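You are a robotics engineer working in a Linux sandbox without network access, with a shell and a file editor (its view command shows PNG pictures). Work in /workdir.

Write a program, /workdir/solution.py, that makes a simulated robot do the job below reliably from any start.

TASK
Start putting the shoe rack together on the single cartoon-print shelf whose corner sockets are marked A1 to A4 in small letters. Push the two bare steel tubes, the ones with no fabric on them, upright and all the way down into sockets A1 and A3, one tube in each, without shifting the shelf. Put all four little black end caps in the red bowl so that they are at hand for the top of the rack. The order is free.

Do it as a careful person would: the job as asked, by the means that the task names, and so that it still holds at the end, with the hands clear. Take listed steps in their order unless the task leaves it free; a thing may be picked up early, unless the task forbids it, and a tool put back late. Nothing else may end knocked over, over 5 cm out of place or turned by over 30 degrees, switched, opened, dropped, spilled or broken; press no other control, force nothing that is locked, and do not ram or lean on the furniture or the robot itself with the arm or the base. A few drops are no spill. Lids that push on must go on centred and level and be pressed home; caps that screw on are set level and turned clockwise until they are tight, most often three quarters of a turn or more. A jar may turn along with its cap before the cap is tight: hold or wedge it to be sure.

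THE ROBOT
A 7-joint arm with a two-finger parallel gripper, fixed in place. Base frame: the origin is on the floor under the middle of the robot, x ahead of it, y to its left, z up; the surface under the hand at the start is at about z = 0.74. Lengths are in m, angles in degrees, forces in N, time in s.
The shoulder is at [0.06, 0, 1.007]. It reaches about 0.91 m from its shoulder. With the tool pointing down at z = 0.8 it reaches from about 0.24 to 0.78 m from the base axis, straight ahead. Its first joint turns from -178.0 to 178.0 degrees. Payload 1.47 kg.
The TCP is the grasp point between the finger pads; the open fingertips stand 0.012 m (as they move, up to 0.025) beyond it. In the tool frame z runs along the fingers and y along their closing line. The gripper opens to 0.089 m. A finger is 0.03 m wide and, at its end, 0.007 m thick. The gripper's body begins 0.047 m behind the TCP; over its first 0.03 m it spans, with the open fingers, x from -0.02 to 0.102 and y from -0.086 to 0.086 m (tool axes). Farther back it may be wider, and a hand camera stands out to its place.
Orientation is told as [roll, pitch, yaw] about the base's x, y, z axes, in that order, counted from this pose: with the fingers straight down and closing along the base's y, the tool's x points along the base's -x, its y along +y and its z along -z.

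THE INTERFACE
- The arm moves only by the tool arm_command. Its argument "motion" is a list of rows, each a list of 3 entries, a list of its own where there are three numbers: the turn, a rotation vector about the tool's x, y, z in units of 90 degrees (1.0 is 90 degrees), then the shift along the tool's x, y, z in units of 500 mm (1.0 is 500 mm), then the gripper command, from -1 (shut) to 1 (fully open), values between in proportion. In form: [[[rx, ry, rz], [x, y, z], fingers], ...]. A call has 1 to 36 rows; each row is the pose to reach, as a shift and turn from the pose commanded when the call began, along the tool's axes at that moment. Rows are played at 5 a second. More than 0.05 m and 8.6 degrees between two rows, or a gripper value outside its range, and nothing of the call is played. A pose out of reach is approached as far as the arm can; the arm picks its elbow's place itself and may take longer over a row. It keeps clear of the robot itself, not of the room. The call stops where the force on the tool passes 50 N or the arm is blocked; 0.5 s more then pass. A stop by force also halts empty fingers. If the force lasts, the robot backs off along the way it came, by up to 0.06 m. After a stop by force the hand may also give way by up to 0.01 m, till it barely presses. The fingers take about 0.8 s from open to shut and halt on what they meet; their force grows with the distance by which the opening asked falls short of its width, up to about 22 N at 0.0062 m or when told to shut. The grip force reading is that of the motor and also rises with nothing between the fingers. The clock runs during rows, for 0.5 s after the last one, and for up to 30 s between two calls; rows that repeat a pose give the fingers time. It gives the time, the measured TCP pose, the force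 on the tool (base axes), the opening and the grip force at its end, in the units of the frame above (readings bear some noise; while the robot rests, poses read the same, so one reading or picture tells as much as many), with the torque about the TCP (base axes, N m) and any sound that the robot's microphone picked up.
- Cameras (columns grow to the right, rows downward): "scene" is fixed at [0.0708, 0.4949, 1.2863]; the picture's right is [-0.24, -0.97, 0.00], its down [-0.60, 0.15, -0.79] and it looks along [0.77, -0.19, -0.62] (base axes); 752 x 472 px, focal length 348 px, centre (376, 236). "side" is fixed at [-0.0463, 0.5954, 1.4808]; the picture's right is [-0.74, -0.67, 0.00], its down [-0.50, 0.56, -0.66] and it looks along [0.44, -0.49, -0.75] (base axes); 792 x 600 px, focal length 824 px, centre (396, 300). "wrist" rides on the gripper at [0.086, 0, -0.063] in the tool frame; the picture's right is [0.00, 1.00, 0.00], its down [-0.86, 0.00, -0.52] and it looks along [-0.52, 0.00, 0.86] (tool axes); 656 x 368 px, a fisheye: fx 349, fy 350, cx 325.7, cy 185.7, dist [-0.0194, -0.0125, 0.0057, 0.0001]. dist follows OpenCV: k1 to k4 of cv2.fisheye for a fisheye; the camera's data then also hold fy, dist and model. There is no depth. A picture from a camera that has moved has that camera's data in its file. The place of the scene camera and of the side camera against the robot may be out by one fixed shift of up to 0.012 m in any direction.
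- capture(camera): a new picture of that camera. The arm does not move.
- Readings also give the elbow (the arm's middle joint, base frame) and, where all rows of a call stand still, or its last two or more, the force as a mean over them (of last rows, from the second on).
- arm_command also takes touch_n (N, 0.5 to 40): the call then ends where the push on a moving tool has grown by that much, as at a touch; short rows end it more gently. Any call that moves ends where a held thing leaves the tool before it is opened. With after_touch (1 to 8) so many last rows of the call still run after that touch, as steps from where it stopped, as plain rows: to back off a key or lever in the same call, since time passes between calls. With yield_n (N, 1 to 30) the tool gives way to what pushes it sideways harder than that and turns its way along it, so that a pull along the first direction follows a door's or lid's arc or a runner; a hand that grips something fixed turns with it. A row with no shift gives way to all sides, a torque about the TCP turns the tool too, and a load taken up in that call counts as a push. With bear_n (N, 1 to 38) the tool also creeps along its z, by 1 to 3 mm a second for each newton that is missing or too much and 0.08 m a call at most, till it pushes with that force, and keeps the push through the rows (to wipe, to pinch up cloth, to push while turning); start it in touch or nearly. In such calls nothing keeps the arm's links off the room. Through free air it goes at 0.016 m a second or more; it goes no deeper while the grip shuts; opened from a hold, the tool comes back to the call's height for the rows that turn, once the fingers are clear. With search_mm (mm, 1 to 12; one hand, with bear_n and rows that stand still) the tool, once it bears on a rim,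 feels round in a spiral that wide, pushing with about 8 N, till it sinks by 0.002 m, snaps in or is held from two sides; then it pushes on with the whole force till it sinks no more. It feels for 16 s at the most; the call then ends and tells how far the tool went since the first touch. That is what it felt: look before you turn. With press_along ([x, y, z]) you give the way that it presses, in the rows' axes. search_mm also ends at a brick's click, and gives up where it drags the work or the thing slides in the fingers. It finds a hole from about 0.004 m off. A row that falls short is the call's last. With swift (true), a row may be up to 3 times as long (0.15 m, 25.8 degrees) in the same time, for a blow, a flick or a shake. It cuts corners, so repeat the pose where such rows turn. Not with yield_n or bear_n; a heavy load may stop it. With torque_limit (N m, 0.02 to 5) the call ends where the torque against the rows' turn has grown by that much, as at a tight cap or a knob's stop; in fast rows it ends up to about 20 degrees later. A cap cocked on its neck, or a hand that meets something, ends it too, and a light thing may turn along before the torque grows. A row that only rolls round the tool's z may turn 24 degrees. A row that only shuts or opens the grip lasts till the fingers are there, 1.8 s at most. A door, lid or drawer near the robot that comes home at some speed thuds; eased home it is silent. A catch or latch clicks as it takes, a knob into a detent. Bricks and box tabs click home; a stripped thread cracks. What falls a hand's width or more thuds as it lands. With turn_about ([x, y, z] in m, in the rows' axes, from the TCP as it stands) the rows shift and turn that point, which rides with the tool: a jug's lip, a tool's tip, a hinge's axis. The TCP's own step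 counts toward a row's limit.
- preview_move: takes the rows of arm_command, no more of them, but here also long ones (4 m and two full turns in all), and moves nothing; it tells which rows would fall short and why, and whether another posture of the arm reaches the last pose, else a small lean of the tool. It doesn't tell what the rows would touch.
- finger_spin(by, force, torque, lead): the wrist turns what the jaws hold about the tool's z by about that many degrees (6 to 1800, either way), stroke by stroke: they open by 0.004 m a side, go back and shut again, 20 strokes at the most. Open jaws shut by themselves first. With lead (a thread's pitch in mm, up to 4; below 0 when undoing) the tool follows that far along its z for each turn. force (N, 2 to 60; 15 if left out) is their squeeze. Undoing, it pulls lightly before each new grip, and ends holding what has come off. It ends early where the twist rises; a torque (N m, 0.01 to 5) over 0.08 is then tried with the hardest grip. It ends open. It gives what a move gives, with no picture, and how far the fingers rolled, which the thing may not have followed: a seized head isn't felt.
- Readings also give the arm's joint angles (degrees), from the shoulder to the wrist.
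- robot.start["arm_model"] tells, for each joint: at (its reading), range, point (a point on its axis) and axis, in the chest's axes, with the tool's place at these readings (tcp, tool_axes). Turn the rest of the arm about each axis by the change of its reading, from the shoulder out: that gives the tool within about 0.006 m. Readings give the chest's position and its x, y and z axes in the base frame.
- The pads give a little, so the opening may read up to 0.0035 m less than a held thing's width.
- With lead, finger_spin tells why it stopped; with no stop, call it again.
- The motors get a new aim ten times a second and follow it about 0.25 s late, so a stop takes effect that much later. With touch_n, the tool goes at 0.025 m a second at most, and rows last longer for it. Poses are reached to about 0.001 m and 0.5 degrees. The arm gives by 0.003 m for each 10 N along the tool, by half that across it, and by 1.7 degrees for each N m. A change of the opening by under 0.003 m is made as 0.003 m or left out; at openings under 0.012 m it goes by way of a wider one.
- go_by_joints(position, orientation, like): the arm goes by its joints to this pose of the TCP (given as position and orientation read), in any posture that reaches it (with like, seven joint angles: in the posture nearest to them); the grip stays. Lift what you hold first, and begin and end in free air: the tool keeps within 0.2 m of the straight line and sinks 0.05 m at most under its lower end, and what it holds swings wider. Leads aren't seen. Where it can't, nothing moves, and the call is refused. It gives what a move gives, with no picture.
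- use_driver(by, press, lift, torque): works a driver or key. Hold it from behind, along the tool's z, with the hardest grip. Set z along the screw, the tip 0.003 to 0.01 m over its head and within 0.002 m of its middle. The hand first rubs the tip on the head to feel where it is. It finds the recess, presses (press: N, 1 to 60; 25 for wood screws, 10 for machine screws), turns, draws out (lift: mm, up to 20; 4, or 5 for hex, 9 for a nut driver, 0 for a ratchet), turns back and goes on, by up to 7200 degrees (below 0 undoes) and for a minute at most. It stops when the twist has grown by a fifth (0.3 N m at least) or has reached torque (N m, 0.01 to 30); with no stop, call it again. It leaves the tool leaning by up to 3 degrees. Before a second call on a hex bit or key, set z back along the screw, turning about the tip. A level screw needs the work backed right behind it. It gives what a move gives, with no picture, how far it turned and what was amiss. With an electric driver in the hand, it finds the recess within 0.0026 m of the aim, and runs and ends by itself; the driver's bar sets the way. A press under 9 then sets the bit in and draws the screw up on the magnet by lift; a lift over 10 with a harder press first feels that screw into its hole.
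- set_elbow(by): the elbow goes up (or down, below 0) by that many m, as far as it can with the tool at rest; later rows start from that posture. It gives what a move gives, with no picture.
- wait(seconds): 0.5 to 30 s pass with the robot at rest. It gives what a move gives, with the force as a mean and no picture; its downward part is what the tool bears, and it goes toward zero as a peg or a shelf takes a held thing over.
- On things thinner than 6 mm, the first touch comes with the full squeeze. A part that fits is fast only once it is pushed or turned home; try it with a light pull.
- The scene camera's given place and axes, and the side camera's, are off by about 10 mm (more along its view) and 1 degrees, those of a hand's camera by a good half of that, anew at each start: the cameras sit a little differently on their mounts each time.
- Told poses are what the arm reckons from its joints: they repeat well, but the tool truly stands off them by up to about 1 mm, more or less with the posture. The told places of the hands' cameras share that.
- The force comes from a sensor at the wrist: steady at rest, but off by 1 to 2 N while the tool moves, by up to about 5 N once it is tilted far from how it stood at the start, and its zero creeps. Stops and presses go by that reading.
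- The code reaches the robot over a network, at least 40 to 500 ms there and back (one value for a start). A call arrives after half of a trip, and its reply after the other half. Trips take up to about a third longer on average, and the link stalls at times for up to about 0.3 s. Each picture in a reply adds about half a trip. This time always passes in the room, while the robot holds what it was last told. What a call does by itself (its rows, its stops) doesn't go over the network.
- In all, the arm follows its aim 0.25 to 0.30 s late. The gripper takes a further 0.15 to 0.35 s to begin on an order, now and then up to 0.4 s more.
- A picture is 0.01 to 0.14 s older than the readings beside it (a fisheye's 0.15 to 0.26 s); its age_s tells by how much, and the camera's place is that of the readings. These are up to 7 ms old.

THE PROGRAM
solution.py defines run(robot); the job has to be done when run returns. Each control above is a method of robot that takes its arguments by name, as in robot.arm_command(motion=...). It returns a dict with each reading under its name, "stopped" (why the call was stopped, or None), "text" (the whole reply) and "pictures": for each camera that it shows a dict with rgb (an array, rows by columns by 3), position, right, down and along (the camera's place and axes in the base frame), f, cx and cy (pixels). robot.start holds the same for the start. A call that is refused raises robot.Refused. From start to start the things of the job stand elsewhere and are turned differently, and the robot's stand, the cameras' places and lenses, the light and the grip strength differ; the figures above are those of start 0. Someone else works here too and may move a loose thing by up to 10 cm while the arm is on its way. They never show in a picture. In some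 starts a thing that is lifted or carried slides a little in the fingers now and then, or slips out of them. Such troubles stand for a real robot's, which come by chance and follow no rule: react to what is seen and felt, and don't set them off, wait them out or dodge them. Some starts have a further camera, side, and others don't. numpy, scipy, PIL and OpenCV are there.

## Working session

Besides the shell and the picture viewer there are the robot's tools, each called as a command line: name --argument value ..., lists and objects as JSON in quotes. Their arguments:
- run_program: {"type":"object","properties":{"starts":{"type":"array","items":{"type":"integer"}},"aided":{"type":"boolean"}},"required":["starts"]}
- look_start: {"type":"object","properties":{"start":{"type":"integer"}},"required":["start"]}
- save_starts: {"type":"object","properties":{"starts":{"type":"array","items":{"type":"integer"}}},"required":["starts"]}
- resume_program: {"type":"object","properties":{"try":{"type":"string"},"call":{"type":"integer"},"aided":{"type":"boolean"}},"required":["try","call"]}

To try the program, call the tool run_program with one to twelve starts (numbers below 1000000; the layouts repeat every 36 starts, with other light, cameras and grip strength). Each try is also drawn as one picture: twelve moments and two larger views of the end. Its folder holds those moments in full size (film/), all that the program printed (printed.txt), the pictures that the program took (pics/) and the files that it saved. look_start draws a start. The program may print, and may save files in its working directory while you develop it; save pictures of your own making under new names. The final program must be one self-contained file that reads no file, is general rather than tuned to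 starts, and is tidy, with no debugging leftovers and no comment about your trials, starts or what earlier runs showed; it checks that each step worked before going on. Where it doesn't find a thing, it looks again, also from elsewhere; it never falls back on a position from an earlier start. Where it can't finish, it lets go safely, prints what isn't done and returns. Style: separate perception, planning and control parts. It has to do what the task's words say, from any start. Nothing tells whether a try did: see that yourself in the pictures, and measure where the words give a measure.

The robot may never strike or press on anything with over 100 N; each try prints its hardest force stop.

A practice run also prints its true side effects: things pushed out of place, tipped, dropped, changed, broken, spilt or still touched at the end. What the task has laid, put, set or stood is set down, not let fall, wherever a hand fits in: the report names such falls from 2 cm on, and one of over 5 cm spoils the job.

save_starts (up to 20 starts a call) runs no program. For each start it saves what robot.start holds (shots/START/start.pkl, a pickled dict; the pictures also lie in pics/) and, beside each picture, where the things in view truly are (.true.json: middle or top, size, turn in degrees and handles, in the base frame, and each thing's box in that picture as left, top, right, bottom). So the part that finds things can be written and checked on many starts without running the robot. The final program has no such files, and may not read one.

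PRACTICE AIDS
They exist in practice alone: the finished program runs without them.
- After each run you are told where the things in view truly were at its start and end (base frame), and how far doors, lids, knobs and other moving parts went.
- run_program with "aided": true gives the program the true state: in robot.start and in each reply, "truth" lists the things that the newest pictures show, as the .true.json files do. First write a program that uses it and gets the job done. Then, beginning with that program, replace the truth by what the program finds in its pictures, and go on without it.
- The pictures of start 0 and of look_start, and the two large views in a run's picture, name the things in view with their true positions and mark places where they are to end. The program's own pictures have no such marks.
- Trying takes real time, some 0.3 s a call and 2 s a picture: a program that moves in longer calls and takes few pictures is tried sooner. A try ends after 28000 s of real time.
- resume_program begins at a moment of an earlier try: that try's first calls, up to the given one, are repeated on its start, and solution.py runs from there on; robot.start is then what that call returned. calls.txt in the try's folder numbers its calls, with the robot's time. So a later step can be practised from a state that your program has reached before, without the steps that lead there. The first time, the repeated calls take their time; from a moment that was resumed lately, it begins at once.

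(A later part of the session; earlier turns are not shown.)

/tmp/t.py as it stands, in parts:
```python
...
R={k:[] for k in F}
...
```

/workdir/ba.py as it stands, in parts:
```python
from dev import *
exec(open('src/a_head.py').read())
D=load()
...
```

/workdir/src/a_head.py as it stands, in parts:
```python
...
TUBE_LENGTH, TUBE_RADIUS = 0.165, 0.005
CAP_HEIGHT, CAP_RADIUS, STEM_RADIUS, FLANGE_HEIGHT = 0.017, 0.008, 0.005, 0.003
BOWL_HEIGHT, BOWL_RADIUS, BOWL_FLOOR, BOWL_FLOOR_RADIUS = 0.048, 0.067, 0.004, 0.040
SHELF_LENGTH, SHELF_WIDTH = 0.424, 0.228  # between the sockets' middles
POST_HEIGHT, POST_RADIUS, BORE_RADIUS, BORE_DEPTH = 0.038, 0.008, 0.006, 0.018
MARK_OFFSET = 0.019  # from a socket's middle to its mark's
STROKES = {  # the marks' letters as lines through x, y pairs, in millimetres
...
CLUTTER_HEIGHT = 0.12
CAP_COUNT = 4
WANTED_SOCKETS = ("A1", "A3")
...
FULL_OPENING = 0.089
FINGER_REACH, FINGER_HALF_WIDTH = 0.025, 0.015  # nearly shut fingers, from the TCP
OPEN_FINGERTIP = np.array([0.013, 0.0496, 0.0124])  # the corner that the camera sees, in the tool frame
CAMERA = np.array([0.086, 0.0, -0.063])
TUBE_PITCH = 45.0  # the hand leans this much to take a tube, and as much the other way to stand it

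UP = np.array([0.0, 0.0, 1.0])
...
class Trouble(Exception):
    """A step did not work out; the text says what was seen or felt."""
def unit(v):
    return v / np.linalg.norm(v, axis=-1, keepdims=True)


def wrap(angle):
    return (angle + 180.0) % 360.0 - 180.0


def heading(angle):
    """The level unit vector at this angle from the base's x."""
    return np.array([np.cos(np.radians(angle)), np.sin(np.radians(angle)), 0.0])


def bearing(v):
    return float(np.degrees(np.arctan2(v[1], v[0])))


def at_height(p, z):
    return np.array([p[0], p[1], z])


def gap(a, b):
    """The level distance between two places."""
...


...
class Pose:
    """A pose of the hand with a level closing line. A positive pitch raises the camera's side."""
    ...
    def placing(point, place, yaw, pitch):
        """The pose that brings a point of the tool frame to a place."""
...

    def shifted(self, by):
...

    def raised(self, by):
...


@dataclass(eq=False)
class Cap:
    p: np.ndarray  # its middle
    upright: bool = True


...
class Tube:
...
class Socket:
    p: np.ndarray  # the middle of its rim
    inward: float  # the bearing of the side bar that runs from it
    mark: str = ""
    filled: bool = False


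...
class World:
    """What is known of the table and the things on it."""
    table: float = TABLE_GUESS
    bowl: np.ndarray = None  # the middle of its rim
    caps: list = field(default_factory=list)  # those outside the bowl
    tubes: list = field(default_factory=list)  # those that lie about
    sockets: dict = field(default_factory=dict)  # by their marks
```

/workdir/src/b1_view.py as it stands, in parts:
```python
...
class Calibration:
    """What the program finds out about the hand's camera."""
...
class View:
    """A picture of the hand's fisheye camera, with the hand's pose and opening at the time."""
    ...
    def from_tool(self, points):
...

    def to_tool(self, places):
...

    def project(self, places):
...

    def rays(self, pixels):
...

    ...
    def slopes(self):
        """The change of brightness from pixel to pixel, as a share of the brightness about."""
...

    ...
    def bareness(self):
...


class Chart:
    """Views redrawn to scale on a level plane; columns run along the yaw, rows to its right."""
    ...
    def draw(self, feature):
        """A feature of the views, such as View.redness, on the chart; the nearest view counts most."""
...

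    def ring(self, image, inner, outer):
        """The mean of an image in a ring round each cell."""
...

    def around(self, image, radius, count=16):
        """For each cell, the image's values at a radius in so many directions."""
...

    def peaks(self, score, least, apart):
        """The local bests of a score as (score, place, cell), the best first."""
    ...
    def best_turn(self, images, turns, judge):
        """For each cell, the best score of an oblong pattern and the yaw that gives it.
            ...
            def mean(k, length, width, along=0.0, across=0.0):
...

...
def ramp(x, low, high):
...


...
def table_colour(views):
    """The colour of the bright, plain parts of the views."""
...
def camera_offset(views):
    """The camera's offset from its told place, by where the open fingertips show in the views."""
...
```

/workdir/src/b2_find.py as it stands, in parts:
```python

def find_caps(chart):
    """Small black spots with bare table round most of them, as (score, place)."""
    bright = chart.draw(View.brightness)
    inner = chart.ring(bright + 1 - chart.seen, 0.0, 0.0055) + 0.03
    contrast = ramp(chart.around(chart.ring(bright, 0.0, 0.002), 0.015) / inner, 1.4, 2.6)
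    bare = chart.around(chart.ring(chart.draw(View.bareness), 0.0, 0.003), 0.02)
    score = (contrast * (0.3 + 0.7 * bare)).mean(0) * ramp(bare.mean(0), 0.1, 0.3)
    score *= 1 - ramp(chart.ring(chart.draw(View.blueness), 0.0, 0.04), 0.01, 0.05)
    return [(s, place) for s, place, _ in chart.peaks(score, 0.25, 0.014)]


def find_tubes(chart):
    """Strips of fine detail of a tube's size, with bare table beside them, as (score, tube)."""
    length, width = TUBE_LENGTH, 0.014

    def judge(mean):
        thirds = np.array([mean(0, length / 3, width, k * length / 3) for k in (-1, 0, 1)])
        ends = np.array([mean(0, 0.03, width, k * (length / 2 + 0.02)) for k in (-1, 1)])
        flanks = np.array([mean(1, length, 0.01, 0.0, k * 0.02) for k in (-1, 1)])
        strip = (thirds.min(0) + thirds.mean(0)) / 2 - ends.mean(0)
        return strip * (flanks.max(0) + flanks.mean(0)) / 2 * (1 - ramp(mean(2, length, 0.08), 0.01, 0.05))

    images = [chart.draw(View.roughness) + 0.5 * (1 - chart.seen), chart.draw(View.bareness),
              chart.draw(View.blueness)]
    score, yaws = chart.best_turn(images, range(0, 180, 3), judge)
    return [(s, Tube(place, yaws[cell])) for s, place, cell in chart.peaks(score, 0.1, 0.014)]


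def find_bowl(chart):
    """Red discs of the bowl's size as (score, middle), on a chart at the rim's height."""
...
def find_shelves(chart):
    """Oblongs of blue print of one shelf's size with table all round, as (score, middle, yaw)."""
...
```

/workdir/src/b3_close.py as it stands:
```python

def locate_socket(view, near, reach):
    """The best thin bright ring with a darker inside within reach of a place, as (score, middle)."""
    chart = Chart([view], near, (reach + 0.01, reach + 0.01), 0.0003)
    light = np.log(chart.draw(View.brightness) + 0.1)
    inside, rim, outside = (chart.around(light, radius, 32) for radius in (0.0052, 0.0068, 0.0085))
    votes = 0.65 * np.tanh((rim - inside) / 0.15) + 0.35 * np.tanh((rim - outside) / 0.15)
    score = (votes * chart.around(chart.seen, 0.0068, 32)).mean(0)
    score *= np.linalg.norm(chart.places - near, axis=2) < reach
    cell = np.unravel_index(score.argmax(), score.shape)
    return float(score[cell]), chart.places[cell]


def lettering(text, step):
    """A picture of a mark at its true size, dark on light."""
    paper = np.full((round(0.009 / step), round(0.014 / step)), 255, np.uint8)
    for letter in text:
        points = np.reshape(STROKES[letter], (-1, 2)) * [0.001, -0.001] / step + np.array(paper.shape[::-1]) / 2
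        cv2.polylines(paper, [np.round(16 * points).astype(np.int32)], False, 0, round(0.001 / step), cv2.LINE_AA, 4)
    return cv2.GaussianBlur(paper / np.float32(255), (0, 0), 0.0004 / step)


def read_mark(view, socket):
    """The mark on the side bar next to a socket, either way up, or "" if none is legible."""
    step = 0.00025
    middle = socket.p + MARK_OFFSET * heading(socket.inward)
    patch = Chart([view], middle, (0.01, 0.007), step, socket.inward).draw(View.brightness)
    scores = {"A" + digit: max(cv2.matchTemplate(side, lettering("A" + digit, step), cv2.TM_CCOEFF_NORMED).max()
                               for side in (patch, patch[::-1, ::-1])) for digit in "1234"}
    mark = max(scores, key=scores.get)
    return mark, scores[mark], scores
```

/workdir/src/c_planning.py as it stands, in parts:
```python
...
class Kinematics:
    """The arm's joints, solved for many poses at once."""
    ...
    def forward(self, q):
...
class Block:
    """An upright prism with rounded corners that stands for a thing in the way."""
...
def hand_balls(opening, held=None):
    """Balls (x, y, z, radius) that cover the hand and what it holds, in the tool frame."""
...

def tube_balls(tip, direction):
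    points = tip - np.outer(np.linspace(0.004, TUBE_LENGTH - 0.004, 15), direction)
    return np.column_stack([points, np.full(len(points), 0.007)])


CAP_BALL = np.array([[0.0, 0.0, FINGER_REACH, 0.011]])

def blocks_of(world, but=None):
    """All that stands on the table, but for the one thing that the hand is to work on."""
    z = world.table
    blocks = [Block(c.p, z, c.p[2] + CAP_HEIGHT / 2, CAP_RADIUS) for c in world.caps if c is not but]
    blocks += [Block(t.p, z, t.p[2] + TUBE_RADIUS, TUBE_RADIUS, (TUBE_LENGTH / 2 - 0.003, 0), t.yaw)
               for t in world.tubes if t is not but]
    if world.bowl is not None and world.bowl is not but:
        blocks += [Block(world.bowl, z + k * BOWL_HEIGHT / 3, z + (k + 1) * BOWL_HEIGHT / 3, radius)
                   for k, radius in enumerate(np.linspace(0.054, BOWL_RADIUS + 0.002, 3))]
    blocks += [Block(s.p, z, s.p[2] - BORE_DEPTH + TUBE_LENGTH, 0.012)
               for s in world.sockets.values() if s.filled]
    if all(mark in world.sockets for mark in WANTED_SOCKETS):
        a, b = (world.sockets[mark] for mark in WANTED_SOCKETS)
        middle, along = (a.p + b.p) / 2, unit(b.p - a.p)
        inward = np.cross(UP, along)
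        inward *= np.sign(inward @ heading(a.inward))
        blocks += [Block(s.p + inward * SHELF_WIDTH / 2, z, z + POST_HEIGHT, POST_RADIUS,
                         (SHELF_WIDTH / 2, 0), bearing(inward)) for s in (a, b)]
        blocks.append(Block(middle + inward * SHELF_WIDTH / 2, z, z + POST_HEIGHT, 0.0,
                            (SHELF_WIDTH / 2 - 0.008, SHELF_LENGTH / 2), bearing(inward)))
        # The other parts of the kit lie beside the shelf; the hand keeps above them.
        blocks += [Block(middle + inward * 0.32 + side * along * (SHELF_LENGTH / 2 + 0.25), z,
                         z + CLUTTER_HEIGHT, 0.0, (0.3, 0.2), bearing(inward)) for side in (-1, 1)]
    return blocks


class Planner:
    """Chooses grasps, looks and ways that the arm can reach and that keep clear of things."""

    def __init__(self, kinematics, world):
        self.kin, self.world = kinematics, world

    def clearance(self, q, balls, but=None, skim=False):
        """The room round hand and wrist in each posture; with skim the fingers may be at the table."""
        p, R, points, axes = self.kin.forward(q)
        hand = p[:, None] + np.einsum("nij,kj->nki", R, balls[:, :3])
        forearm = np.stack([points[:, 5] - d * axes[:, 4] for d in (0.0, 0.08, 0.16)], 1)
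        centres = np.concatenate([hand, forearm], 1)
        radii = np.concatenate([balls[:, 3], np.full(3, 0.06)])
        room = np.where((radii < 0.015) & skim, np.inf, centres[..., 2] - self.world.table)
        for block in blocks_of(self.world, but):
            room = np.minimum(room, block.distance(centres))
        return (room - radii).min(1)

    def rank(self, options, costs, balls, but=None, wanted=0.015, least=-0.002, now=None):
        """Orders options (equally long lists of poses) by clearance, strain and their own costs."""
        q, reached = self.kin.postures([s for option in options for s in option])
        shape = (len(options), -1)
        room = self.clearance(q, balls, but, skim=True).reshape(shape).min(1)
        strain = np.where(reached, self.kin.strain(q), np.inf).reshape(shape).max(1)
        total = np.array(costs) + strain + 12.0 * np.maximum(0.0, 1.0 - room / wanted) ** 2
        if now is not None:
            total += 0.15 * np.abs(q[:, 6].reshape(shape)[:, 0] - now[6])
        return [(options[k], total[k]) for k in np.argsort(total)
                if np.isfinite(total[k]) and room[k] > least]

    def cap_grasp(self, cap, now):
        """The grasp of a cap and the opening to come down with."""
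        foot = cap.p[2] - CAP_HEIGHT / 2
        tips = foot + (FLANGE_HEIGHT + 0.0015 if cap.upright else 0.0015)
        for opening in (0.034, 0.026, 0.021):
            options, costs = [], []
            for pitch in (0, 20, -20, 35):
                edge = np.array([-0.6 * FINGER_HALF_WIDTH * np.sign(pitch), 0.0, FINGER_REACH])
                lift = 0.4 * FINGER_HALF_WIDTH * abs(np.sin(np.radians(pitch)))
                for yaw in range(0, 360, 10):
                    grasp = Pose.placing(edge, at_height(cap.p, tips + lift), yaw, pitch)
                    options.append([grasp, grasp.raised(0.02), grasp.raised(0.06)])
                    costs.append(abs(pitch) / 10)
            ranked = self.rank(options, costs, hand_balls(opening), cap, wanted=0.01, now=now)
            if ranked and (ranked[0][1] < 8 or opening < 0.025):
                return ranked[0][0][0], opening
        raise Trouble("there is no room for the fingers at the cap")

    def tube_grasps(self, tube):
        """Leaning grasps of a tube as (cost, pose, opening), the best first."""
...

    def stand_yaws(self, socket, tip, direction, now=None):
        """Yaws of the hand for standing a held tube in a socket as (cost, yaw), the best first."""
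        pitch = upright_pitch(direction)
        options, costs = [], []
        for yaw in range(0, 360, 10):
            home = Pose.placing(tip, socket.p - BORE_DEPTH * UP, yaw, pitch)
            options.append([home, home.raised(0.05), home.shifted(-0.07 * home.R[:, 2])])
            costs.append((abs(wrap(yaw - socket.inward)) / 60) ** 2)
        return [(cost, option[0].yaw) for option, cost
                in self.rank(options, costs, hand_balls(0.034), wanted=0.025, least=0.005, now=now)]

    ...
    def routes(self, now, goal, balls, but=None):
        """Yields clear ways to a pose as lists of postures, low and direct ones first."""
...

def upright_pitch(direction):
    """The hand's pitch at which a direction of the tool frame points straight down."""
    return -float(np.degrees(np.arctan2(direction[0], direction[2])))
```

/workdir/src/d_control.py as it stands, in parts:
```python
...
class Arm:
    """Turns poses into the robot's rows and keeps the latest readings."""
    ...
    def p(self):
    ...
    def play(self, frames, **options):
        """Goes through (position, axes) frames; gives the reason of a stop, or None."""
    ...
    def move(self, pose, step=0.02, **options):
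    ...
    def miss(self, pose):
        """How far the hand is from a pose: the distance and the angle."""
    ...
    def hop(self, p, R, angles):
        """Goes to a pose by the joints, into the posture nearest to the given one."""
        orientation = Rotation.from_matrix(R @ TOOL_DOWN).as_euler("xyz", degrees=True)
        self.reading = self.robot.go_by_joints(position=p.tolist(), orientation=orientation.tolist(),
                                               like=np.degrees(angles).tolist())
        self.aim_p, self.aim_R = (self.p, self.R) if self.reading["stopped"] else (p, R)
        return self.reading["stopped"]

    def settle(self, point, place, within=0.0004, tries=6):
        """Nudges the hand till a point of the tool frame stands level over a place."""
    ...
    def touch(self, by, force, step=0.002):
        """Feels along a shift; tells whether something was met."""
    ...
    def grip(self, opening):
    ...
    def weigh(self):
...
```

```bash
cd /workdir; python3 - <<'E'
s=open('src/a_head.py').read()
s=s.replace('''@dataclass(eq=False)
class Cap:
    p: np.ndarray  # its middle
    upright: bool = True
''','''@dataclass(eq=False)
class Cap:
    p: np.ndarray  # its middle
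''')
s=s.replace('''    mark: str = ""
    filled''','''    filled''')
s=s.replace('''CAMERA = np''','''TUBE_GRIP = np.array([-0.012, 0.0, 0.022])  # where a held tube's axis passes the pads
CAMERA = np''')
s=s.replace('''MARK_OFFSET =''','''BAR_DROP = 0.001  # from the sockets' rims to the side bar's top
MARK_OFFSET =''')
s=s.replace('''    sockets: dict =''','''    shelf: tuple = None  # its middle and the bearing of its side bars
    sockets: dict =''')
open('src/a_head.py','w').write(s)

s=open('src/b2_find.py').read()
a=s.index('def find_caps'); b=s.index('def find_tubes')
s=s[:a]+'''def find_caps(chart):
    """Small black spots with bare table round most of them, as (score, cap)."""
    bright = chart.draw(View.brightness)
    inner = chart.ring(bright + 1 - chart.seen, 0.0, 0.0055) + 0.03
    contrast = ramp(chart.around(chart.ring(bright, 0.0, 0.002), 0.016) / inner, 1.4, 2.6)
    bare = chart.around(chart.ring(chart.draw(View.bareness), 0.0, 0.003), 0.02)
    score = (contrast * (0.3 + 0.7 * bare)).mean(0) * ramp(bare.mean(0), 0.1, 0.3)
    score *= 1 - ramp(chart.ring(chart.draw(View.blueness), 0.0, 0.04), 0.01, 0.05)
    dark = chart.seen * (1 - ramp(bright, 0.25, 0.55))
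    centred = chart.ring(dark, 0.0, CAP_RADIUS + 0.001) - chart.ring(dark, CAP_RADIUS + 0.001, 0.014)
    return sorted(((float(score[cell]), Cap(place))
                   for _, place, cell in chart.peaks(centred * (score > 0.25), 0.1, 0.014)), key=lambda f: -f[0])


'''+s[b:]
open('src/b2_find.py','w').write(s)

s=open('src/b3_close.py').read()
a=s.index('def locate_socket'); b=s.index('def lettering')
s=s[:a]+'''def locate_cap(view, cap):
    """The cap that shows at about the place of a given one, or None."""
    seen = [found for score, found in find_caps(Chart([view], cap.p, (0.06, 0.06), 0.001))
            if score > 0.35 and gap(found.p, cap.p) < 0.025]
    return min(seen, key=lambda found: gap(found.p, cap.p), default=None)


def locate_tube(view, tube, yaw):
    """The tube that shows at about the place of a given one, by its end on the camera's side, or None."""
    length, width = 0.11, 2 * TUBE_RADIUS + 0.0005

    def judge(mean):
        flanks = [mean(0, length, 0.005, length / 2, k * 0.008) for k in (-1, 1)]
        end = mean(0, 0.015, width, 0.0075) - mean(0, 0.015, width, -0.0075)
        return mean(0, length, width, length / 2) - np.mean(flanks, 0) + 0.4 * end

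    near = tube.p - heading(yaw) * TUBE_LENGTH / 2
    chart = Chart([view], near, (0.15, 0.045), 0.0007, yaw)
    score, yaws = chart.best_turn([chart.draw(View.roughness)], np.arange(-8, 8.1, 0.5), judge)
    for _, end, cell in chart.peaks(score * (np.linalg.norm(chart.places - near, axis=2) < 0.025), 0.5, 0.05):
        return Tube(end + heading(yaws[cell]) * (TUBE_LENGTH / 2 + 0.002), yaws[cell])
    return None


def locate_bowl(view, near):
    """The middle of the bowl's rim if it shows within a hand's breadth or so of a place, or None."""
    found = find_bowl(Chart([view], near, (0.2, 0.2), 0.0015))
    return found[0][1] if found and found[0][0] > 0.25 else None


def caps_in_bowl(view, bowl):
    """The places of the black spots on the bowl's floor."""
    level = bowl - (BOWL_HEIGHT - BOWL_FLOOR - CAP_HEIGHT / 2) * UP
    chart = Chart([view], level, (0.055, 0.055), 0.0007)
    dark = chart.seen * (1 - chart.draw(View.redness)) * (1 - ramp(chart.draw(View.brightness), 0.5, 0.7))
    score = chart.ring(dark, 0.0, 0.0045) + 0.3 * chart.ring(dark, 0.0045, 0.009)
    score *= np.linalg.norm(chart.places - level, axis=2) < BOWL_FLOOR_RADIUS + 0.002
    places = []
    while score.max() > 0.9:
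        places.append(chart.places[np.unravel_index(score.argmax(), score.shape)])
        score *= np.linalg.norm(chart.places - places[-1], axis=2) > 0.013
    return places


def locate_ring(view, near, reach, inner=BORE_RADIUS, outer=POST_RADIUS):
    """The best thin bright ring with a darker inside within reach of a place, as (score, middle)."""
    chart = Chart([view], near, (reach + 0.01, reach + 0.01), 0.0003)
    light = np.log(chart.draw(View.brightness) + 0.1)
    middle = (inner + outer) / 2 - 0.0002
    inside, rim, outside = (chart.around(light, radius, 32) for radius in (inner - 0.0008, middle, outer + 0.0005))
    votes = 0.65 * np.tanh((rim - inside) / 0.15) + 0.35 * np.tanh((rim - outside) / 0.15)
    score = (votes * chart.around(chart.seen, middle, 32)).mean(0)
    score *= np.linalg.norm(chart.places - near, axis=2) < reach
    cell = np.unravel_index(score.argmax(), score.shape)
    return float(score[cell]), chart.places[cell]


'''+s[b:]
s=s.replace("    return mark, scores[mark], scores\n",'    return mark if scores[mark] > 0.8 else ""\n')
s+='''

def sight_tip(views, tip, reach):
    """The ray (origin and direction, tool frame) to the middle of a held tube's end, and its score.

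    The end's outline stands still in the views while all that lies behind it moves.
    """
    view = views[-1]
    direction, side = unit(tip - TUBE_GRIP), np.array([0.0, 1.0, 0.0])
    front = np.cross(side, direction) * np.sign(np.cross(side, direction) @ (CAMERA - tip))
    angles = np.radians(np.linspace(-70, 70, 21))[:, None]
    arc = tip + TUBE_RADIUS * (np.cos(angles) * front + np.sin(angles) * side)
    sides = [tip + k * TUBE_RADIUS * side - np.linspace(0.001, 0.02, 20)[:, None] * direction for k in (-1, 1)]
    shifts = np.dstack(np.meshgrid(np.arange(-10, 10.1, 0.5), np.arange(-reach, reach + 0.1, 0.25)))
    score = 0.0
    for line, weight in zip([arc, *sides], (0.6, 0.2, 0.2)):
        pixels = view.project(view.from_tool(line))
        normals = unit(np.gradient(pixels, axis=0))[:, ::-1] * [1, -1]
        grid = (shifts.reshape(-1, 1, 2) + pixels).astype(np.float32)
        for other in views:
            across = np.abs((cv2.remap(other.slopes(), grid, None, cv2.INTER_LINEAR) * normals).sum(2))
            score = score + weight / len(views) * (across / (across + 0.03)).mean(1)
    pixel = view.project(view.from_tool(tip)) + shifts.reshape(-1, 2)[score.argmax()]
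    return view.to_tool(view.eye), view.rays(pixel) @ view.hand_R, float(score.max())
'''
open('src/b3_close.py','w').write(s)

s=open('src/c_planning.py').read()
a=s.index('def blocks_of'); b=s.index('class Planner')
s=s[:a]+'''def kit_blocks(world):
    """The shelf, and the ground to either side of it where the other parts of the kit lie."""
    if world.shelf is None:
        return []
    (middle, yaw), z = world.shelf, world.table
    inward, along = heading(yaw), heading(yaw + 90)
    blocks = [Block(middle, z, z + POST_HEIGHT, 0.0, (SHELF_WIDTH / 2 - 0.008, SHELF_LENGTH / 2), yaw)]
    for side in (-1, 1):
        bar = middle + side * along * SHELF_LENGTH / 2
        blocks += [Block(bar, z, z + POST_HEIGHT, POST_RADIUS, (SHELF_WIDTH / 2, 0), yaw),
                   Block(bar + side * along * 0.25 + inward * 0.206, z, z + CLUTTER_HEIGHT, 0.0, (0.3, 0.2), yaw)]
    return blocks


def blocks_of(world, but=None):
    """All that stands on the table, but for the one thing that the hand is to work on."""
    z = world.table
    blocks = [Block(c.p, z, z + CAP_HEIGHT, CAP_RADIUS) for c in world.caps if c is not but]
    blocks += [Block(t.p, z, z + 2 * TUBE_RADIUS, TUBE_RADIUS, (TUBE_LENGTH / 2 - 0.003, 0), t.yaw)
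               for t in world.tubes if t is not but]
    if world.bowl is not None and world.bowl is not but:
        blocks += [Block(world.bowl, z + k * BOWL_HEIGHT / 3, z + (k + 1) * BOWL_HEIGHT / 3, radius)
                   for k, radius in enumerate(np.linspace(0.054, BOWL_RADIUS + 0.002, 3))]
    blocks += [Block(s.p, z, s.p[2] - BORE_DEPTH + TUBE_LENGTH, 0.012)
               for s in world.sockets.values() if s.filled]
    return blocks + kit_blocks(world)


'''+s[b:]
s=s.replace('''    def clearance(self, q, balls, but=None, skim=False):
        """The room round hand and wrist in each posture; with skim the fingers may be at the table."""''','''    def clearance(self, q, balls, but=None, working=False):
        """The room round hand and wrist in each posture.

        At work the fingers may be at the table; on its way the hand keeps above loose things,
        for these may have been moved.
        """''')
s=s.replace('''        room = np.where((radii < 0.015) & skim, np.inf, centres[..., 2] - self.world.table)
''','''        room = centres[..., 2] - self.world.table
        room = np.where(radii < 0.015, np.inf, room) if working else room - (BOWL_HEIGHT - 0.01)
''')
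s=s.replace("skim=True","working=True")
s=s.replace('''        foot = cap.p[2] - CAP_HEIGHT / 2
        tips = foot + (FLANGE_HEIGHT + 0.0015 if cap.upright else 0.0015)
''','''        tips = self.world.table + FLANGE_HEIGHT + 0.0015
''')
s=s.replace('''    def cap_grasp(self''','''    def looks(self, place, height, now, yaw=None):
        """Poses from which the camera sees a place from about straight above, the best first."""
        options, costs = [], []
        for lean in (0, 15):
            for turn in range(0, 360, 20):
                eye = place + height * (UP + np.tan(np.radians(lean)) * unit(at_height(self.kin.shoulder - place, 0)))
                options.append([Pose.placing(CAMERA, eye, turn, LOOK_PITCH)])
                costs.append(lean / 10 + (0 if yaw is None else abs(wrap(turn - yaw)) / 60))
        return [option[0] for option, _ in self.rank(options, costs, hand_balls(FULL_OPENING),
                                                     wanted=0.04, least=0.02, now=now)]

    def bowl_yaw(self, now):
        """The hand's yaw for setting a cap down in the bowl."""
        low = self.world.bowl - (BOWL_HEIGHT - BOWL_FLOOR - FINGER_REACH - FLANGE_HEIGHT) * UP
        options = [[Pose(low, yaw), Pose(low + 0.06 * UP, yaw)] for yaw in range(0, 360, 15)]
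        ranked = self.rank(options, np.zeros(len(options)), hand_balls(0.03), self.world.bowl,
                           wanted=0.04, least=0.005, now=now)
        if not ranked:
            raise Trouble("there is no room for the hand at the bowl")
        return ranked[0][0][0].yaw

    def bowl_spots(self, taken, yaw, width):
        """Places on the bowl's floor with room for the fingers, the outer and roomier ones first."""
        half = np.array([FINGER_HALF_WIDTH, width / 2 + 0.011])
        axes = np.array([heading(yaw), heading(yaw + 90)])
        steps = np.arange(-0.024, 0.025, 0.002)
        spots = np.array([(x, y) for x in steps for y in steps])
        room = BOWL_FLOOR_RADIUS + 0.006 - np.linalg.norm(np.abs(spots) + half, axis=1)
        for place in taken:
            apart = np.abs(spots - axes @ (place - self.world.bowl)) - half
            room = np.minimum(room, np.linalg.norm(np.maximum(apart, 0), axis=1)
                              + np.minimum(apart.max(1), 0) - STEM_RADIUS)
        merit = np.minimum(room, 0.004) + 0.1 * np.abs(spots).min(1)
        chosen = []
        for spot in spots[np.argsort(-merit)]:
            if all(np.linalg.norm(spot - other) > 0.015 for other in chosen):
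                chosen.append(spot)
        return [self.world.bowl + spot @ axes for spot in chosen]

    def cap_grasp(self''')
s=s.replace('''    def stand_yaws(self, socket, tip, direction, now=None):''','''    def stand_yaws(self, socket, tip, now=None):''')
s=s.replace("pitch = upright_pitch(direction)","pitch = upright_pitch(tip)")
s=s.replace('''def upright_pitch(direction):
    """The hand's pitch at which a direction of the tool frame points straight down."""
''','''def upright_pitch(tip):
    """The hand's pitch at which a held tube with this tip (tool frame) points straight down."""
    direction = tip - TUBE_GRIP
''')
s=s.replace('''def tube_balls(tip, direction):
    points = tip - np.outer(np.linspace(0.004, TUBE_LENGTH - 0.004, 15), direction)''','''def tube_balls(tip):
    points = tip - np.outer(np.linspace(0.004, TUBE_LENGTH - 0.004, 15), unit(tip - TUBE_GRIP))''')
open('src/c_planning.py','w').write(s)

s=open('src/a_head.py').read()
s=s.replace('''TUBE_PITCH = 45.0''','''LOOK_PITCH = 20.0  # at this pitch the part of the picture that the fingers leave free faces down
TUBE_PITCH = 45.0''')
open('src/a_head.py','w').write(s)

s=open('src/d_control.py').read()
s=s.replace('''        self.reading = self.robot.go_by_joints(position=p.tolist(), orientation=orientation.tolist(),
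                                               like=np.degrees(angles).tolist())
''','''        try:
            self.reading = self.robot.go_by_joints(position=p.tolist(), orientation=orientation.tolist(),
                                                   like=np.degrees(angles).tolist())
        except self.robot.Refused:
            return self.play(self.line(p, R, 0.02))
''')
open('src/d_control.py','w').write(s)
E
cat > src/e_job.py <<'E'


# ------------------------------------------------------------------------------------------------
# The job
# ------------------------------------------------------------------------------------------------

class Job:
    """Looks, plans and moves step by step, and checks each step before the next."""

    MAX_TROUBLES = 14

    def __init__(self, robot):
        self.arm = Arm(robot)
        self.kin = Kinematics(robot.start)
        self.world = World()
        self.planner = Planner(self.kin, self.world)
        self.calibration = Calibration()
        self.facing = self.kin.azimuth(self.arm.p)
        self.surveys = 0
        self.caps_placed = 0
        self.letdowns = []  # places where a thing was sought in vain
        self.source = None  # where the held thing was taken: (pose, balls that cover it)

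    # Looking and getting about

    def look(self):
        picture = self.arm.picture()
        return View(picture, self.arm.p, self.arm.R, self.arm.width, self.calibration)

    def check(self, stopped):
        if stopped:
            raise Trouble(f"the move was stopped: {stopped}")
        if self.source and self.arm.width < 0.005:
            raise Trouble("the fingers are empty")

    def travel(self, goal):
        balls = hand_balls(self.arm.width, self.source[1] if self.source else None)
        hops = next(self.planner.routes(self.arm.angles, goal, balls), None)
        if hops is None:
            raise Trouble("there is no clear way")
        places, axes, _, _ = self.kin.forward(hops)
        places[-1], axes[-1] = goal.p, goal.R
        for hop in zip(places, axes, hops):
            self.check(self.arm.hop(*hop))
        distance, angle = self.arm.miss(goal)
        if distance > 0.008 or angle > 3:
            raise Trouble("the hand fell short of its goal")

    def open_to(self, opening):
        if abs(self.arm.opening - opening) > 0.002:
            self.arm.grip(opening)

    def look_down_at(self, place, height, yaw=None):
        poses = self.planner.looks(place, height, self.arm.angles, yaw)
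        if not poses:
            raise Trouble("the place can't be seen from above")
        self.travel(poses[0])
        return self.look()

    def sweep(self):
        """Views from high up, fanning out each way till the table ends; each sweep differs a little."""
        self.open_to(FULL_OPENING)
        shift, radius, height = ((0, 0.52, 0.45), (12, 0.45, 0.4), (-6, 0.58, 0.4))[self.surveys % 3]
        self.surveys += 1
        views = []
        for steps in (range(0, -5, -1), range(1, 5)):
            for step in steps:
                azimuth = self.facing + shift + 24 * step
                eye = self.kin.place(azimuth, radius, self.world.table + height)
                self.travel(Pose.placing(CAMERA, eye, azimuth - 90, LOOK_PITCH))
                views.append(self.look())
                if self.surveys == 1 and not step:
                    self.calibration.table_colour = table_colour(views)
                if abs(azimuth) > 100 or views[-1].bareness().mean() < 0.2:
                    break
        self.calibration.table_colour = table_colour(views)
        self.calibration.offset = camera_offset(views)
        return views

    def survey(self):
        """Finds the shelf, the bowl, and the caps and tubes that are still to be fetched."""
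        world, views = self.world, self.sweep()
        ground = np.array([view.eye for view in views])
        low, high = ground.min(0)[:2] - 0.38, ground.max(0)[:2] + 0.38

        def chart(height, step):
            return Chart(views, at_height((low + high) / 2, world.table + height), (high - low) / 2, step)

        bowls = find_bowl(chart(BOWL_HEIGHT, 0.003))
        world.bowl = bowls[0][1] if bowls else None
        if len(world.sockets) < len(WANTED_SOCKETS):
            self.find_sockets(find_shelves(chart(POST_HEIGHT - 0.006, 0.005)))
        if world.bowl is not None:
            self.inspect_bowl()
        flat = chart(TUBE_RADIUS, 0.002)
        world.caps = self.likeliest(find_caps(flat), CAP_COUNT - self.caps_placed, sure=0.9)
        world.tubes = self.likeliest(find_tubes(flat), len(WANTED_SOCKETS) - len(self.filled()), sure=np.inf)

    def likeliest(self, found, count, sure):
        """So many of the (score, thing) finds, and all sure ones, on the free table within reach."""
        kept = []
        for score, thing in found:
            score *= 0.6 ** sum(gap(thing.p, place) < 0.03 for place in self.letdowns)
            in_bowl = self.world.bowl is not None and gap(thing.p, self.world.bowl) < BOWL_RADIUS - 0.01
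            on_kit = any(block.distance(thing.p) < 0.008 for block in kit_blocks(self.world))
            if 0.22 < gap(thing.p, self.kin.shoulder) < 0.8 and not in_bowl and not on_kit and score > 0.1:
                kept.append((score, thing))
        kept.sort(key=lambda find: -find[0])
        return [thing for rank, (score, thing) in enumerate(kept) if rank < count or score > sure]

    def find_sockets(self, shelves):
        """Looks closely at the corners of the likely shelves and reads the sockets' marks."""
        world = self.world
        for _, middle, yaw in shelves[:3]:
            inward = yaw + 90 * np.sign(heading(yaw + 90) @ (middle - self.kin.shoulder))
            world.shelf, world.sockets = (middle, inward), {}
            for side, turn in ((-1, 0), (1, 0), (1, 180), (-1, 180)):
                corner = middle + (side * SHELF_LENGTH * heading(inward + 90) - SHELF_WIDTH * heading(inward + turn)) / 2
                mark, socket = self.read_corner(Socket(at_height(corner, world.table + POST_HEIGHT), inward + turn))
                if mark in WANTED_SOCKETS:
                    world.sockets[mark] = socket
                if len(world.sockets) == len(WANTED_SOCKETS):
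                    return self.fit_shelf()
                if not mark and not world.sockets:
                    break
        world.shelf, world.sockets = None, {}
        raise Trouble("the sockets were not found")

    def read_corner(self, socket):
        """The mark and true place of the socket at about a given place; it looks from several sides."""
        for height, turn in ((0.16, -60), (0.15, 60), (0.2, 180)):
            if not self.planner.looks(socket.p, height, None):
                continue
            view = self.look_down_at(socket.p, height, socket.inward + turn)
            score, place = locate_ring(view, socket.p, 0.035)
            if score > 0.55:
                socket = replace(socket, p=place)
                mark = read_mark(view, socket)
                if mark:
                    return mark, socket
        return "", socket

    def fit_shelf(self):
        a, b = self.world.sockets.values()
        if abs(gap(a.p, b.p) - SHELF_LENGTH) < 0.015:
            across = bearing(b.p - a.p) + 90
            a.inward = b.inward = across + 180 * (abs(wrap(across - a.inward)) > 90)
            self.world.shelf = ((a.p + b.p + SHELF_WIDTH * heading(a.inward)) / 2, a.inward)

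    def inspect_bowl(self):
        """Finds the bowl anew from close above and counts the caps in it."""
        for _ in range(3):
            view = self.look_down_at(self.world.bowl, 0.2)
            bowl = locate_bowl(view, self.world.bowl)
            if bowl is None:
                break
            moved, self.world.bowl = gap(bowl, self.world.bowl), bowl
            if moved < 0.025:
                self.caps_placed = len(caps_in_bowl(view, bowl))
                return
        raise Trouble("the bowl is not where it was")

    def filled(self):
        return [mark for mark, socket in self.world.sockets.items() if socket.filled]

    # Taking hold and letting go

    def take(self, grasp, above_table, widths, balls):
        """Feels for the table from just above a grasp, shuts the fingers and lifts."""
        met = self.arm.touch(at_height((0, 0), grasp.p[2] - above_table - 0.006 - self.arm.aim_p[2]), 1.5)
        error = self.arm.p[2] + above_table - grasp.p[2]
        if not met or error > 0.005:
            raise Trouble("the fingers did not come down on the table")
        self.arm.move(grasp.raised(error), 0.004)
        self.arm.grip(0)
        if not widths[0] < self.arm.width < widths[1]:
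            raise Trouble(f"the fingers shut to {self.arm.width:.4f} m")
        self.source = (grasp.raised(error), balls)
        self.check(self.arm.move(grasp.raised(0.065), 0.01))

    def release(self):
        self.source = None
        self.arm.grip(max(self.arm.width, 2 * STEM_RADIUS) + 0.009)

    def let_go(self):
        """Puts a held thing back where it was taken, and lifts the hand clear."""
        if self.source and self.arm.width > 0.005:
            try:
                self.arm.shift(0.03 * UP, 0.01)
                self.travel(self.source[0].raised(0.065))
            except Trouble as trouble:
                print(f"Setting it down here, as {trouble}.")
            self.arm.touch(at_height((0, 0), self.world.table - self.arm.p[2]), 2.0, 0.003)
        self.release()
        self.arm.shift(np.clip(self.world.table + 0.11 - self.arm.p[2], 0.0, 0.09) * UP, 0.01)

    # Caps

    def pick_cap(self, cap):
        for _ in range(3):
            grasp, opening = self.planner.cap_grasp(cap, self.arm.angles)
            self.open_to(opening)
            self.travel(grasp.raised(0.06))
            seen = locate_cap(self.look(), cap)
            if seen is None:
                raise Trouble("no cap shows at its place")
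            shift, cap.p = seen.p - cap.p, seen.p
            if np.linalg.norm(shift) < 0.008:
                break
        grasp = grasp.shifted(shift)
        self.check(self.arm.move(grasp.raised(0.025), 0.01))
        seen = locate_cap(self.look(), cap)
        if seen is None or gap(seen.p, cap.p) > 0.006:
            raise Trouble("the cap has moved")
        grasp = grasp.shifted(seen.p - cap.p)
        self.check(self.arm.move(grasp.raised(0.016), 0.01))
        self.world.caps.remove(cap)
        self.take(grasp, FLANGE_HEIGHT + 0.0015, (0.007, 0.022), CAP_BALL)

    def place_cap(self):
        """Brings the held cap in just over the bowl's rim and sets it down on a free spot."""
        world, arm = self.world, self.arm
        hang = FINGER_REACH + FLANGE_HEIGHT + 0.0015  # the cap's foot below the TCP
        yaw = self.planner.bowl_yaw(arm.angles)
        approach = unit(at_height(arm.p - world.bowl, 0)) * (BOWL_RADIUS + 0.02)
        self.travel(Pose(world.bowl + approach + (hang + 0.016) * UP, yaw))
        self.check(arm.shift(-0.01 * UP))
        for _ in range(3):
            self.check(arm.move(Pose(world.bowl + (hang + 0.005) * UP, yaw)))
            view = self.look()
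            bowl = locate_bowl(view, world.bowl)
            if bowl is None:
                raise Trouble("the bowl is not where it was")
            moved, world.bowl = gap(bowl, world.bowl), bowl
            if moved > 0.012:
                yaw = self.planner.bowl_yaw(arm.angles)
                continue
            floor = world.table + BOWL_FLOOR + hang
            for spot in self.planner.bowl_spots(caps_in_bowl(view, bowl), yaw, arm.width)[:4]:
                self.check(arm.move(Pose(at_height(spot, floor + 0.024), yaw), 0.008))
                met = arm.touch(-0.032 * UP, 1.5)
                self.check(None)
                if met and arm.p[2] < floor + 0.009:
                    break
            bowl = locate_bowl(self.look(), world.bowl)
            if met and arm.p[2] < floor + 0.016 and bowl is not None and gap(bowl, arm.p) < BOWL_FLOOR_RADIUS:
                self.release()
                self.check(arm.shift(0.065 * UP, 0.01))
                self.caps_placed += 1
                return
            self.check(arm.shift(at_height((0, 0), world.bowl[2] + hang + 0.005 - arm.aim_p[2]), 0.01))
        raise Trouble("the cap could not be set down in the bowl")

    # Tubes

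    def pick_tube(self, tube):
        """Takes a tube with the hand leaning; gives the end that is to go down, in the tool frame."""
        for _ in range(3):
            grasps = self.planner.tube_grasps(tube)
            if not grasps:
                raise Trouble("there is no room for the fingers at the tube")
            _, grasp, opening = grasps[0]
            self.open_to(opening)
            self.travel(grasp.raised(0.07))
            seen = locate_tube(self.look(), tube, grasp.yaw)
            if seen is None:
                raise Trouble("no tube shows at its place")
            turn, shift = wrap(seen.yaw - grasp.yaw), seen.p - tube.p
            grasp = Pose(seen.p + Rotation.from_euler("z", turn, degrees=True).apply(grasp.p - tube.p),
                         seen.yaw, grasp.pitch)
            tube.p, tube.yaw = seen.p, seen.yaw
            if np.linalg.norm(shift) < 0.01 and abs(turn) < 4:
                break
        self.check(self.arm.move(grasp.raised(0.02), 0.01))
        seen = locate_tube(self.look(), tube, grasp.yaw)
        if seen is None or gap(seen.p, tube.p) > 0.012:
            raise Trouble("the tube has moved")
        self.check(self.arm.move(grasp.raised(0.012), 0.01))
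        self.world.tubes.remove(tube)
        tip = grasp.R.T @ (tube.p - heading(grasp.yaw) * TUBE_LENGTH / 2 - grasp.p)
        self.take(grasp, 0.0007, (0.007, 0.013), tube_balls(tip))
        return tip

    def sight_socket(self, view, socket, reach):
        score, place = locate_ring(view, socket.p, reach)
        if score < 0.45:
            raise Trouble("the socket is not where it was")
        socket.p = place

    def stand_tube(self, tip, socket):
        """Finds the held tube's end by touch and sight, lines it up over the socket and lowers it in."""
        arm = self.arm
        yaws = self.planner.stand_yaws(socket, tip, arm.angles)
        if not yaws:
            raise Trouble("there is no room for the hand at the socket")
        yaw = yaws[0][1]

        def over(place, height):
            return Pose.placing(tip, place + height * UP, yaw, upright_pitch(tip))

        self.travel(over(socket.p, 0.03))
        views = [self.look()]
        self.sight_socket(views[0], socket, 0.02)
        self.check(arm.move(over(socket.p + 0.035 * heading(socket.inward), 0.02), 0.01))
        views.append(self.look())
        origin, ray, _ = sight_tip(views, tip, 25)
        tip = point_at_reach(origin, ray, tip)
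        self.check(arm.move(over(socket.p + 0.035 * heading(socket.inward), 0.008), 0.004))
        if not arm.touch(-0.018 * UP, 1.0, 0.001):
            raise Trouble("the tube did not meet the side bar")
        contact = (arm.p, arm.R, socket.p[2] - BAR_DROP)
        views.append(self.look())
        self.check(arm.shift(0.012 * UP, 0.006))
        for nudge in (0.0, 0.0, 0.002, -0.002, 0.004, -0.004):
            for _ in range(4):
                pose = over(socket.p, 0.01)
                self.check(arm.move(pose, 0.01))
                views.append(self.look())
                origin, ray, _ = sight_tip(views[-3:], tip, 12)
                tip = point_at_level(origin, ray, *contact)
                self.sight_socket(views[-1], socket, 0.008)
                if gap(arm.p + arm.R @ tip, socket.p) < 0.003 and abs(upright_pitch(tip) - pose.pitch) < 1:
                    break
            aim = socket.p + nudge * heading(yaw)
            self.check(arm.shift(aim + 0.003 * UP - arm.p - arm.R @ tip, 0.004))
            arm.settle(tip, aim)
            met = arm.touch(-0.008 * UP, 2.0, 0.001)
            self.check(None)
            if not met or (arm.p + arm.R @ tip)[2] < socket.p[2] - 0.0045:
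                return tip
            contact = (arm.p, arm.R, socket.p[2])
            self.check(arm.shift(0.008 * UP, 0.004))
        raise Trouble("the tube did not go into the socket")

    def push_home(self, tip, socket):
        arm = self.arm

        def left():
            return (arm.p + arm.R @ tip)[2] - (socket.p[2] - BORE_DEPTH)

        met = arm.touch(-(left() + 0.006) * UP, 8.0)
        note("push", met, left(), arm.force)
        met = arm.touch(-(max(left(), 0.0) + 0.006) * UP, 14.0)
        note("push2", met, left(), arm.force)
        self.source = None
        arm.grip(0.032)
        socket.filled = True
        arm.shift(-0.07 * arm.R[:, 2], 0.01)

    def inspect_tube(self, socket):
        top = socket.p + (TUBE_LENGTH - BORE_DEPTH) * UP
        view = self.look_down_at(top + 0.04 * unit(at_height(self.kin.shoulder - top, 0)), 0.15)
        score, place = locate_ring(view, top, 0.015, TUBE_RADIUS - 0.0006, TUBE_RADIUS + 0.0002)
        note("top", score, place - top)

    # The whole

    def step(self):
        """Does the next thing that is to be done; tells whether all is done."""
        world = self.world
        free = [socket for socket in world.sockets.values() if not socket.filled]
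        if world.caps and world.bowl is not None:
            cap = min(world.caps, key=lambda c: gap(c.p, world.bowl))
            self.seek(self.pick_cap, cap)
            self.place_cap()
        elif world.tubes and free:
            tube, *others = world.tubes
            socket = max(free, key=lambda s: min([gap(s.p, other.p) for other in others], default=0))
            tip = self.seek(self.pick_tube, tube)
            self.push_home(self.stand_tube(tip, socket), socket)
        else:
            if world.bowl is not None:
                self.inspect_bowl()
            for mark in self.filled():
                self.inspect_tube(world.sockets[mark])
            if self.undone():
                raise Trouble("the last look shows that " + " and ".join(self.undone()))
            return True
        return False

    def seek(self, pick, thing):
        try:
            return pick(thing)
        except Trouble:
            if not self.source:
                self.letdowns.append(thing.p)
            raise

    def undone(self):
        left = [f"socket {mark} has no tube" for mark in WANTED_SOCKETS if mark not in self.filled()]
        if self.caps_placed < CAP_COUNT:
            left.append(f"only {self.caps_placed} of {CAP_COUNT} caps are in the bowl")
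        return left

    def work(self):
        for _ in range(self.MAX_TROUBLES):
            try:
                self.survey()
                while not self.step():
                    pass
                print("Done: the tubes stand in A1 and A3 and the caps are in the bowl.")
                return
            except Trouble as trouble:
                print(f"Looking again, as {trouble}.")
                self.let_go()
        print("Not done: " + " and ".join(self.undone()) + ".")


def point_at_reach(origin, ray, tip):
    """The point of a ray that is as far from the pads as a given tip."""
    points = origin + np.outer(np.linalg.norm(tip - origin) + np.linspace(-0.015, 0.015, 121), ray)
    return points[np.abs(np.linalg.norm(points - TUBE_GRIP, axis=1) - np.linalg.norm(tip - TUBE_GRIP)).argmin()]


def point_at_level(origin, ray, hand_p, hand_R, z):
    """The point of a ray of the tool frame that was at the level z in a pose of the hand."""
    return origin + ray * (z - (hand_p + hand_R @ origin)[2]) / (hand_R @ ray)[2]


def run(robot):
    Job(robot).work()
E
cat > devwrap.py <<'E'


# ---- development wrapper ----
import pickle,builtins,traceback,time as _time
np.set_printoptions(precision=1,suppress=True,linewidth=220)
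LOG=open('log.txt','w'); DATA=[]; JOB=None
def _f(a):
    if isinstance(a,np.ndarray): return str(a*1e3 if np.abs(a).max()<1.5 else a)
    if isinstance(a,(float,np.floating)): return f'{a:.4f}'
    return str(a)
def note(*a): builtins.print(f"[{JOB.arm.reading['time_s']:.0f} v{len(DATA)-1}]",*map(_f,a),file=LOG,flush=True)
def print(*a): note('PRINT',*a); builtins.print(*[str(x)[:70] for x in a])
def _picture(self):
    self.weigh(); r=self.robot.capture(camera='wrist')
    import inspect; tag=inspect.stack()[2].function
    if tag=='look_down_at': tag=inspect.stack()[3].function
    DATA.append(dict(tag=tag,pic=r['pictures']['wrist'],truth=r.get('truth'),reading={k:v for k,v in self.reading.items() if k not in('pictures','truth','text','arm_model')},extra={},sweep=JOB.surveys))
    return r['pictures']['wrist']
Arm.picture=_picture
def _spy(name,show):
    f=globals()[name]
    def g(*a,**k):
        r=f(*a,**k)
        if DATA: DATA[-1]['extra'].setdefault(name,[]).append([[x for x in a if isinstance(x,(np.ndarray,float,int))],r if isinstance(r,(np.ndarray,tuple,str)) else None])
        note(name,*show(r,*a)); return r
    globals()[name]=g
def _tt(name,p):
    T=[t for t in DATA[-1]['truth'] or [] if name in t['name']]
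    if not T or p is None: return ''
    t=min(T,key=lambda t:gap(t.get('centre',t.get('top')),p)); return np.array(p)[:2]-t.get('centre',t.get('top'))[:2]
_spy('locate_cap',lambda r,v,c:(None,) if r is None else (r.p-c.p,'err',_tt('end cap',r.p)))
_spy('locate_tube',lambda r,v,t,y:(None,) if r is None else (r.p-t.p,wrap(r.yaw-y),'err',_tt('short steel',r.p)))
_spy('locate_bowl',lambda r,v,n:(None,) if r is None else (r-n,'err',_tt('bowl',r)))
_spy('caps_in_bowl',lambda r,v,b:(len(r),np.array([(p-b)[:2] for p in r]).ravel() if r else ''))
_spy('locate_ring',lambda r,v,n,*a:(r[0],r[1]-n,'err',_tt('socket',r[1])))
_spy('read_mark',lambda r,*a:(r,))
_spy('camera_offset',lambda r,*a:(r,))
_spy('sight_tip',lambda r,V,t,*a:(r[2],V[-1].project(V[-1].from_tool(r[0]+.15*r[1])),V[-1].project(V[-1].from_tool(t))))
_spy('point_at_reach',lambda r,o,d,t:(t,r,upright_pitch(r)))
_spy('point_at_level',lambda r,*a:(r,upright_pitch(r)))
_touch=Arm.touch
def _t(self,by,force,step=.002):
    z=self.p[2]; r=_touch(self,by,force,step); note('touch',force,r,'from',z,'to',self.p[2],'F',self.force+0,'w',self.width); return r
Arm.touch=_t
_lk=Job.likeliest
def _l(self,found,count,sure):
    r=_lk(self,found,count,sure); allk=_lk(self,found,99,sure); sc={id(t):s for s,t in found}
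    note('likeliest',count,[(round(sc[id(t)],2),(t.p[:2]*1e3).round().astype(int).tolist()) for t in allk[:count+2]]); return r
Job.likeliest=_l
def run(robot):
    global JOB
    JOB=Job(robot); t0=_time.process_time()
    try: JOB.work()
    except Exception: note(traceback.format_exc()); builtins.print('CRASH')
    note('cpu',_time.process_time()-t0)
    pickle.dump(dict(data=DATA,start={k:v for k,v in robot.start.items() if k!='pictures'}),open('data.pkl','wb'))
E
cat > mk.sh <<'E'
#!/bin/bash
cd /workdir; cat src/*.py > solution.py; [ "$1" = final ] || cat devwrap.py >> solution.py; python3 -m py_compile solution.py
E
chmod +x mk.sh; ./mk.sh; sed -i 's/locate_socket/locate_ring/' /tmp/t.py; sed -i 's/err(p,.end cap.)/err(p.p,"end cap")/' t_survey.py; python3 t_survey.py 5 1
```

```text
1 [-2.9 -3.3  9. ] [200. 225. 238.] caps [(0.98, 6), (0.97, 6), (0.97, 4), (0.89, 8), (0.63, 329), (0.32, 125), (0.28, 83)]
   tubes [(0.65, 8, 54), (0.59, 4, 135), (0.43, 644, 39), (0.42, 567, 51)] [55.0, 133.0]
   bowl [(0.74, 7)] shelf [(0.39, 13, 0), (0.35, 472, -106), (0.32, 501, -124)] [0.1 0.5 1.9 0.7]
5 [-0.9 -3.4  0.1] [147. 146. 137.] caps [(0.99, 3), (0.98, 3), (0.97, 2), (0.48, 5), (0.4, 398), (0.34, 145), (0.33, 289)]
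   tubes [(0.87, 5, 135), (0.59, 6, 75), (0.5, 475, 51), (0.45, 460, 129)] [135.0, 72.0]
   bowl [(0.68, 3)] shelf [(0.46, 14, 2), (0.36, 461, 4), (0.18, 545, -140)] [0.2 0.5 1.9 0.7]
```

run_program --starts '[0]' --aided true

```text
start 0: the program ran to its end; ended at 451 s after 302 calls; force stops 0; side effects: none; picture: runs/012_start0/film.png
truly, at the start (base frame, m): short steel tube middle [0.336, 0.148, 0.745], turned -157.0 degrees; socket marked A1 top [0.57, -0.016, 0.76], turned 5.0 degrees; short steel tube middle [0.373, 0.059, 0.745], turned -5.0 degrees; socket marked A3 top [0.533, 0.406, 0.76], turned 5.0 degrees; end cap middle [0.421, 0.264, 0.748], turned 146.0 degrees; plastic bowl middle [0.362, -0.077, 0.764], turned 125.0 degrees; end cap middle [0.277, 0.295, 0.748], turned 1.0 degrees; end cap middle [0.429, 0.378, 0.748], turned -48.0 degrees; end cap middle [0.333, 0.447, 0.748], turned -48.0 degrees
truly, at the end (base frame, m): short steel tube middle [0.571, -0.015, 0.844], turned -179.0 degrees; socket marked A1 top [0.57, -0.015, 0.76], turned 5.0 degrees; short steel tube middle [0.535, 0.407, 0.845], turned 39.0 degrees; socket marked A3 top [0.534, 0.407, 0.76], turned 5.0 degrees; end cap middle [0.381, -0.086, 0.752], turned 101.0 degrees; plastic bowl middle [0.362, -0.077, 0.764], turned 125.0 degrees; end cap middle [0.343, -0.066, 0.752], turned -64.0 degrees; end cap middle [0.372, -0.06, 0.752], turned -103.0 degrees; end cap middle [0.35, -0.084, 0.75], turned 112.0 degrees; A-marked shoe rack shelf middle [0.666, 0.206, 0.759], turned 5.0 degrees; side panel tube middle [0.512, 0.627, 0.745], turned -85.0 degrees; side panel tube middle [0.572, 0.647, 0.747], turned -96.0 degrees; side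 panel tube middle [0.597, 0.646, 0.747], turned -108.0 degrees; side panel tube middle [0.531, 0.653, 0.746], turned -89.0 degrees; side panel middle [0.625, 0.637, 0.741], its own corners [[0.514, 0.688, 0.741], [0.525, 0.567, 0.741], [0.735, 0.585, 0.745], [0.725, 0.707, 0.745]], 100% lying open; side panel middle [0.703, 0.611, 0.747], its own corners [[0.622, 0.702, 0.743], [0.585, 0.586, 0.743], [0.783, 0.52, 0.75], [0.822, 0.636, 0.75]], 100% lying open
Looking again, as the move was stopped: the held thing left the tool; 
Done: the tubes stand in A1 and A3 and the caps are in the bowl.
```

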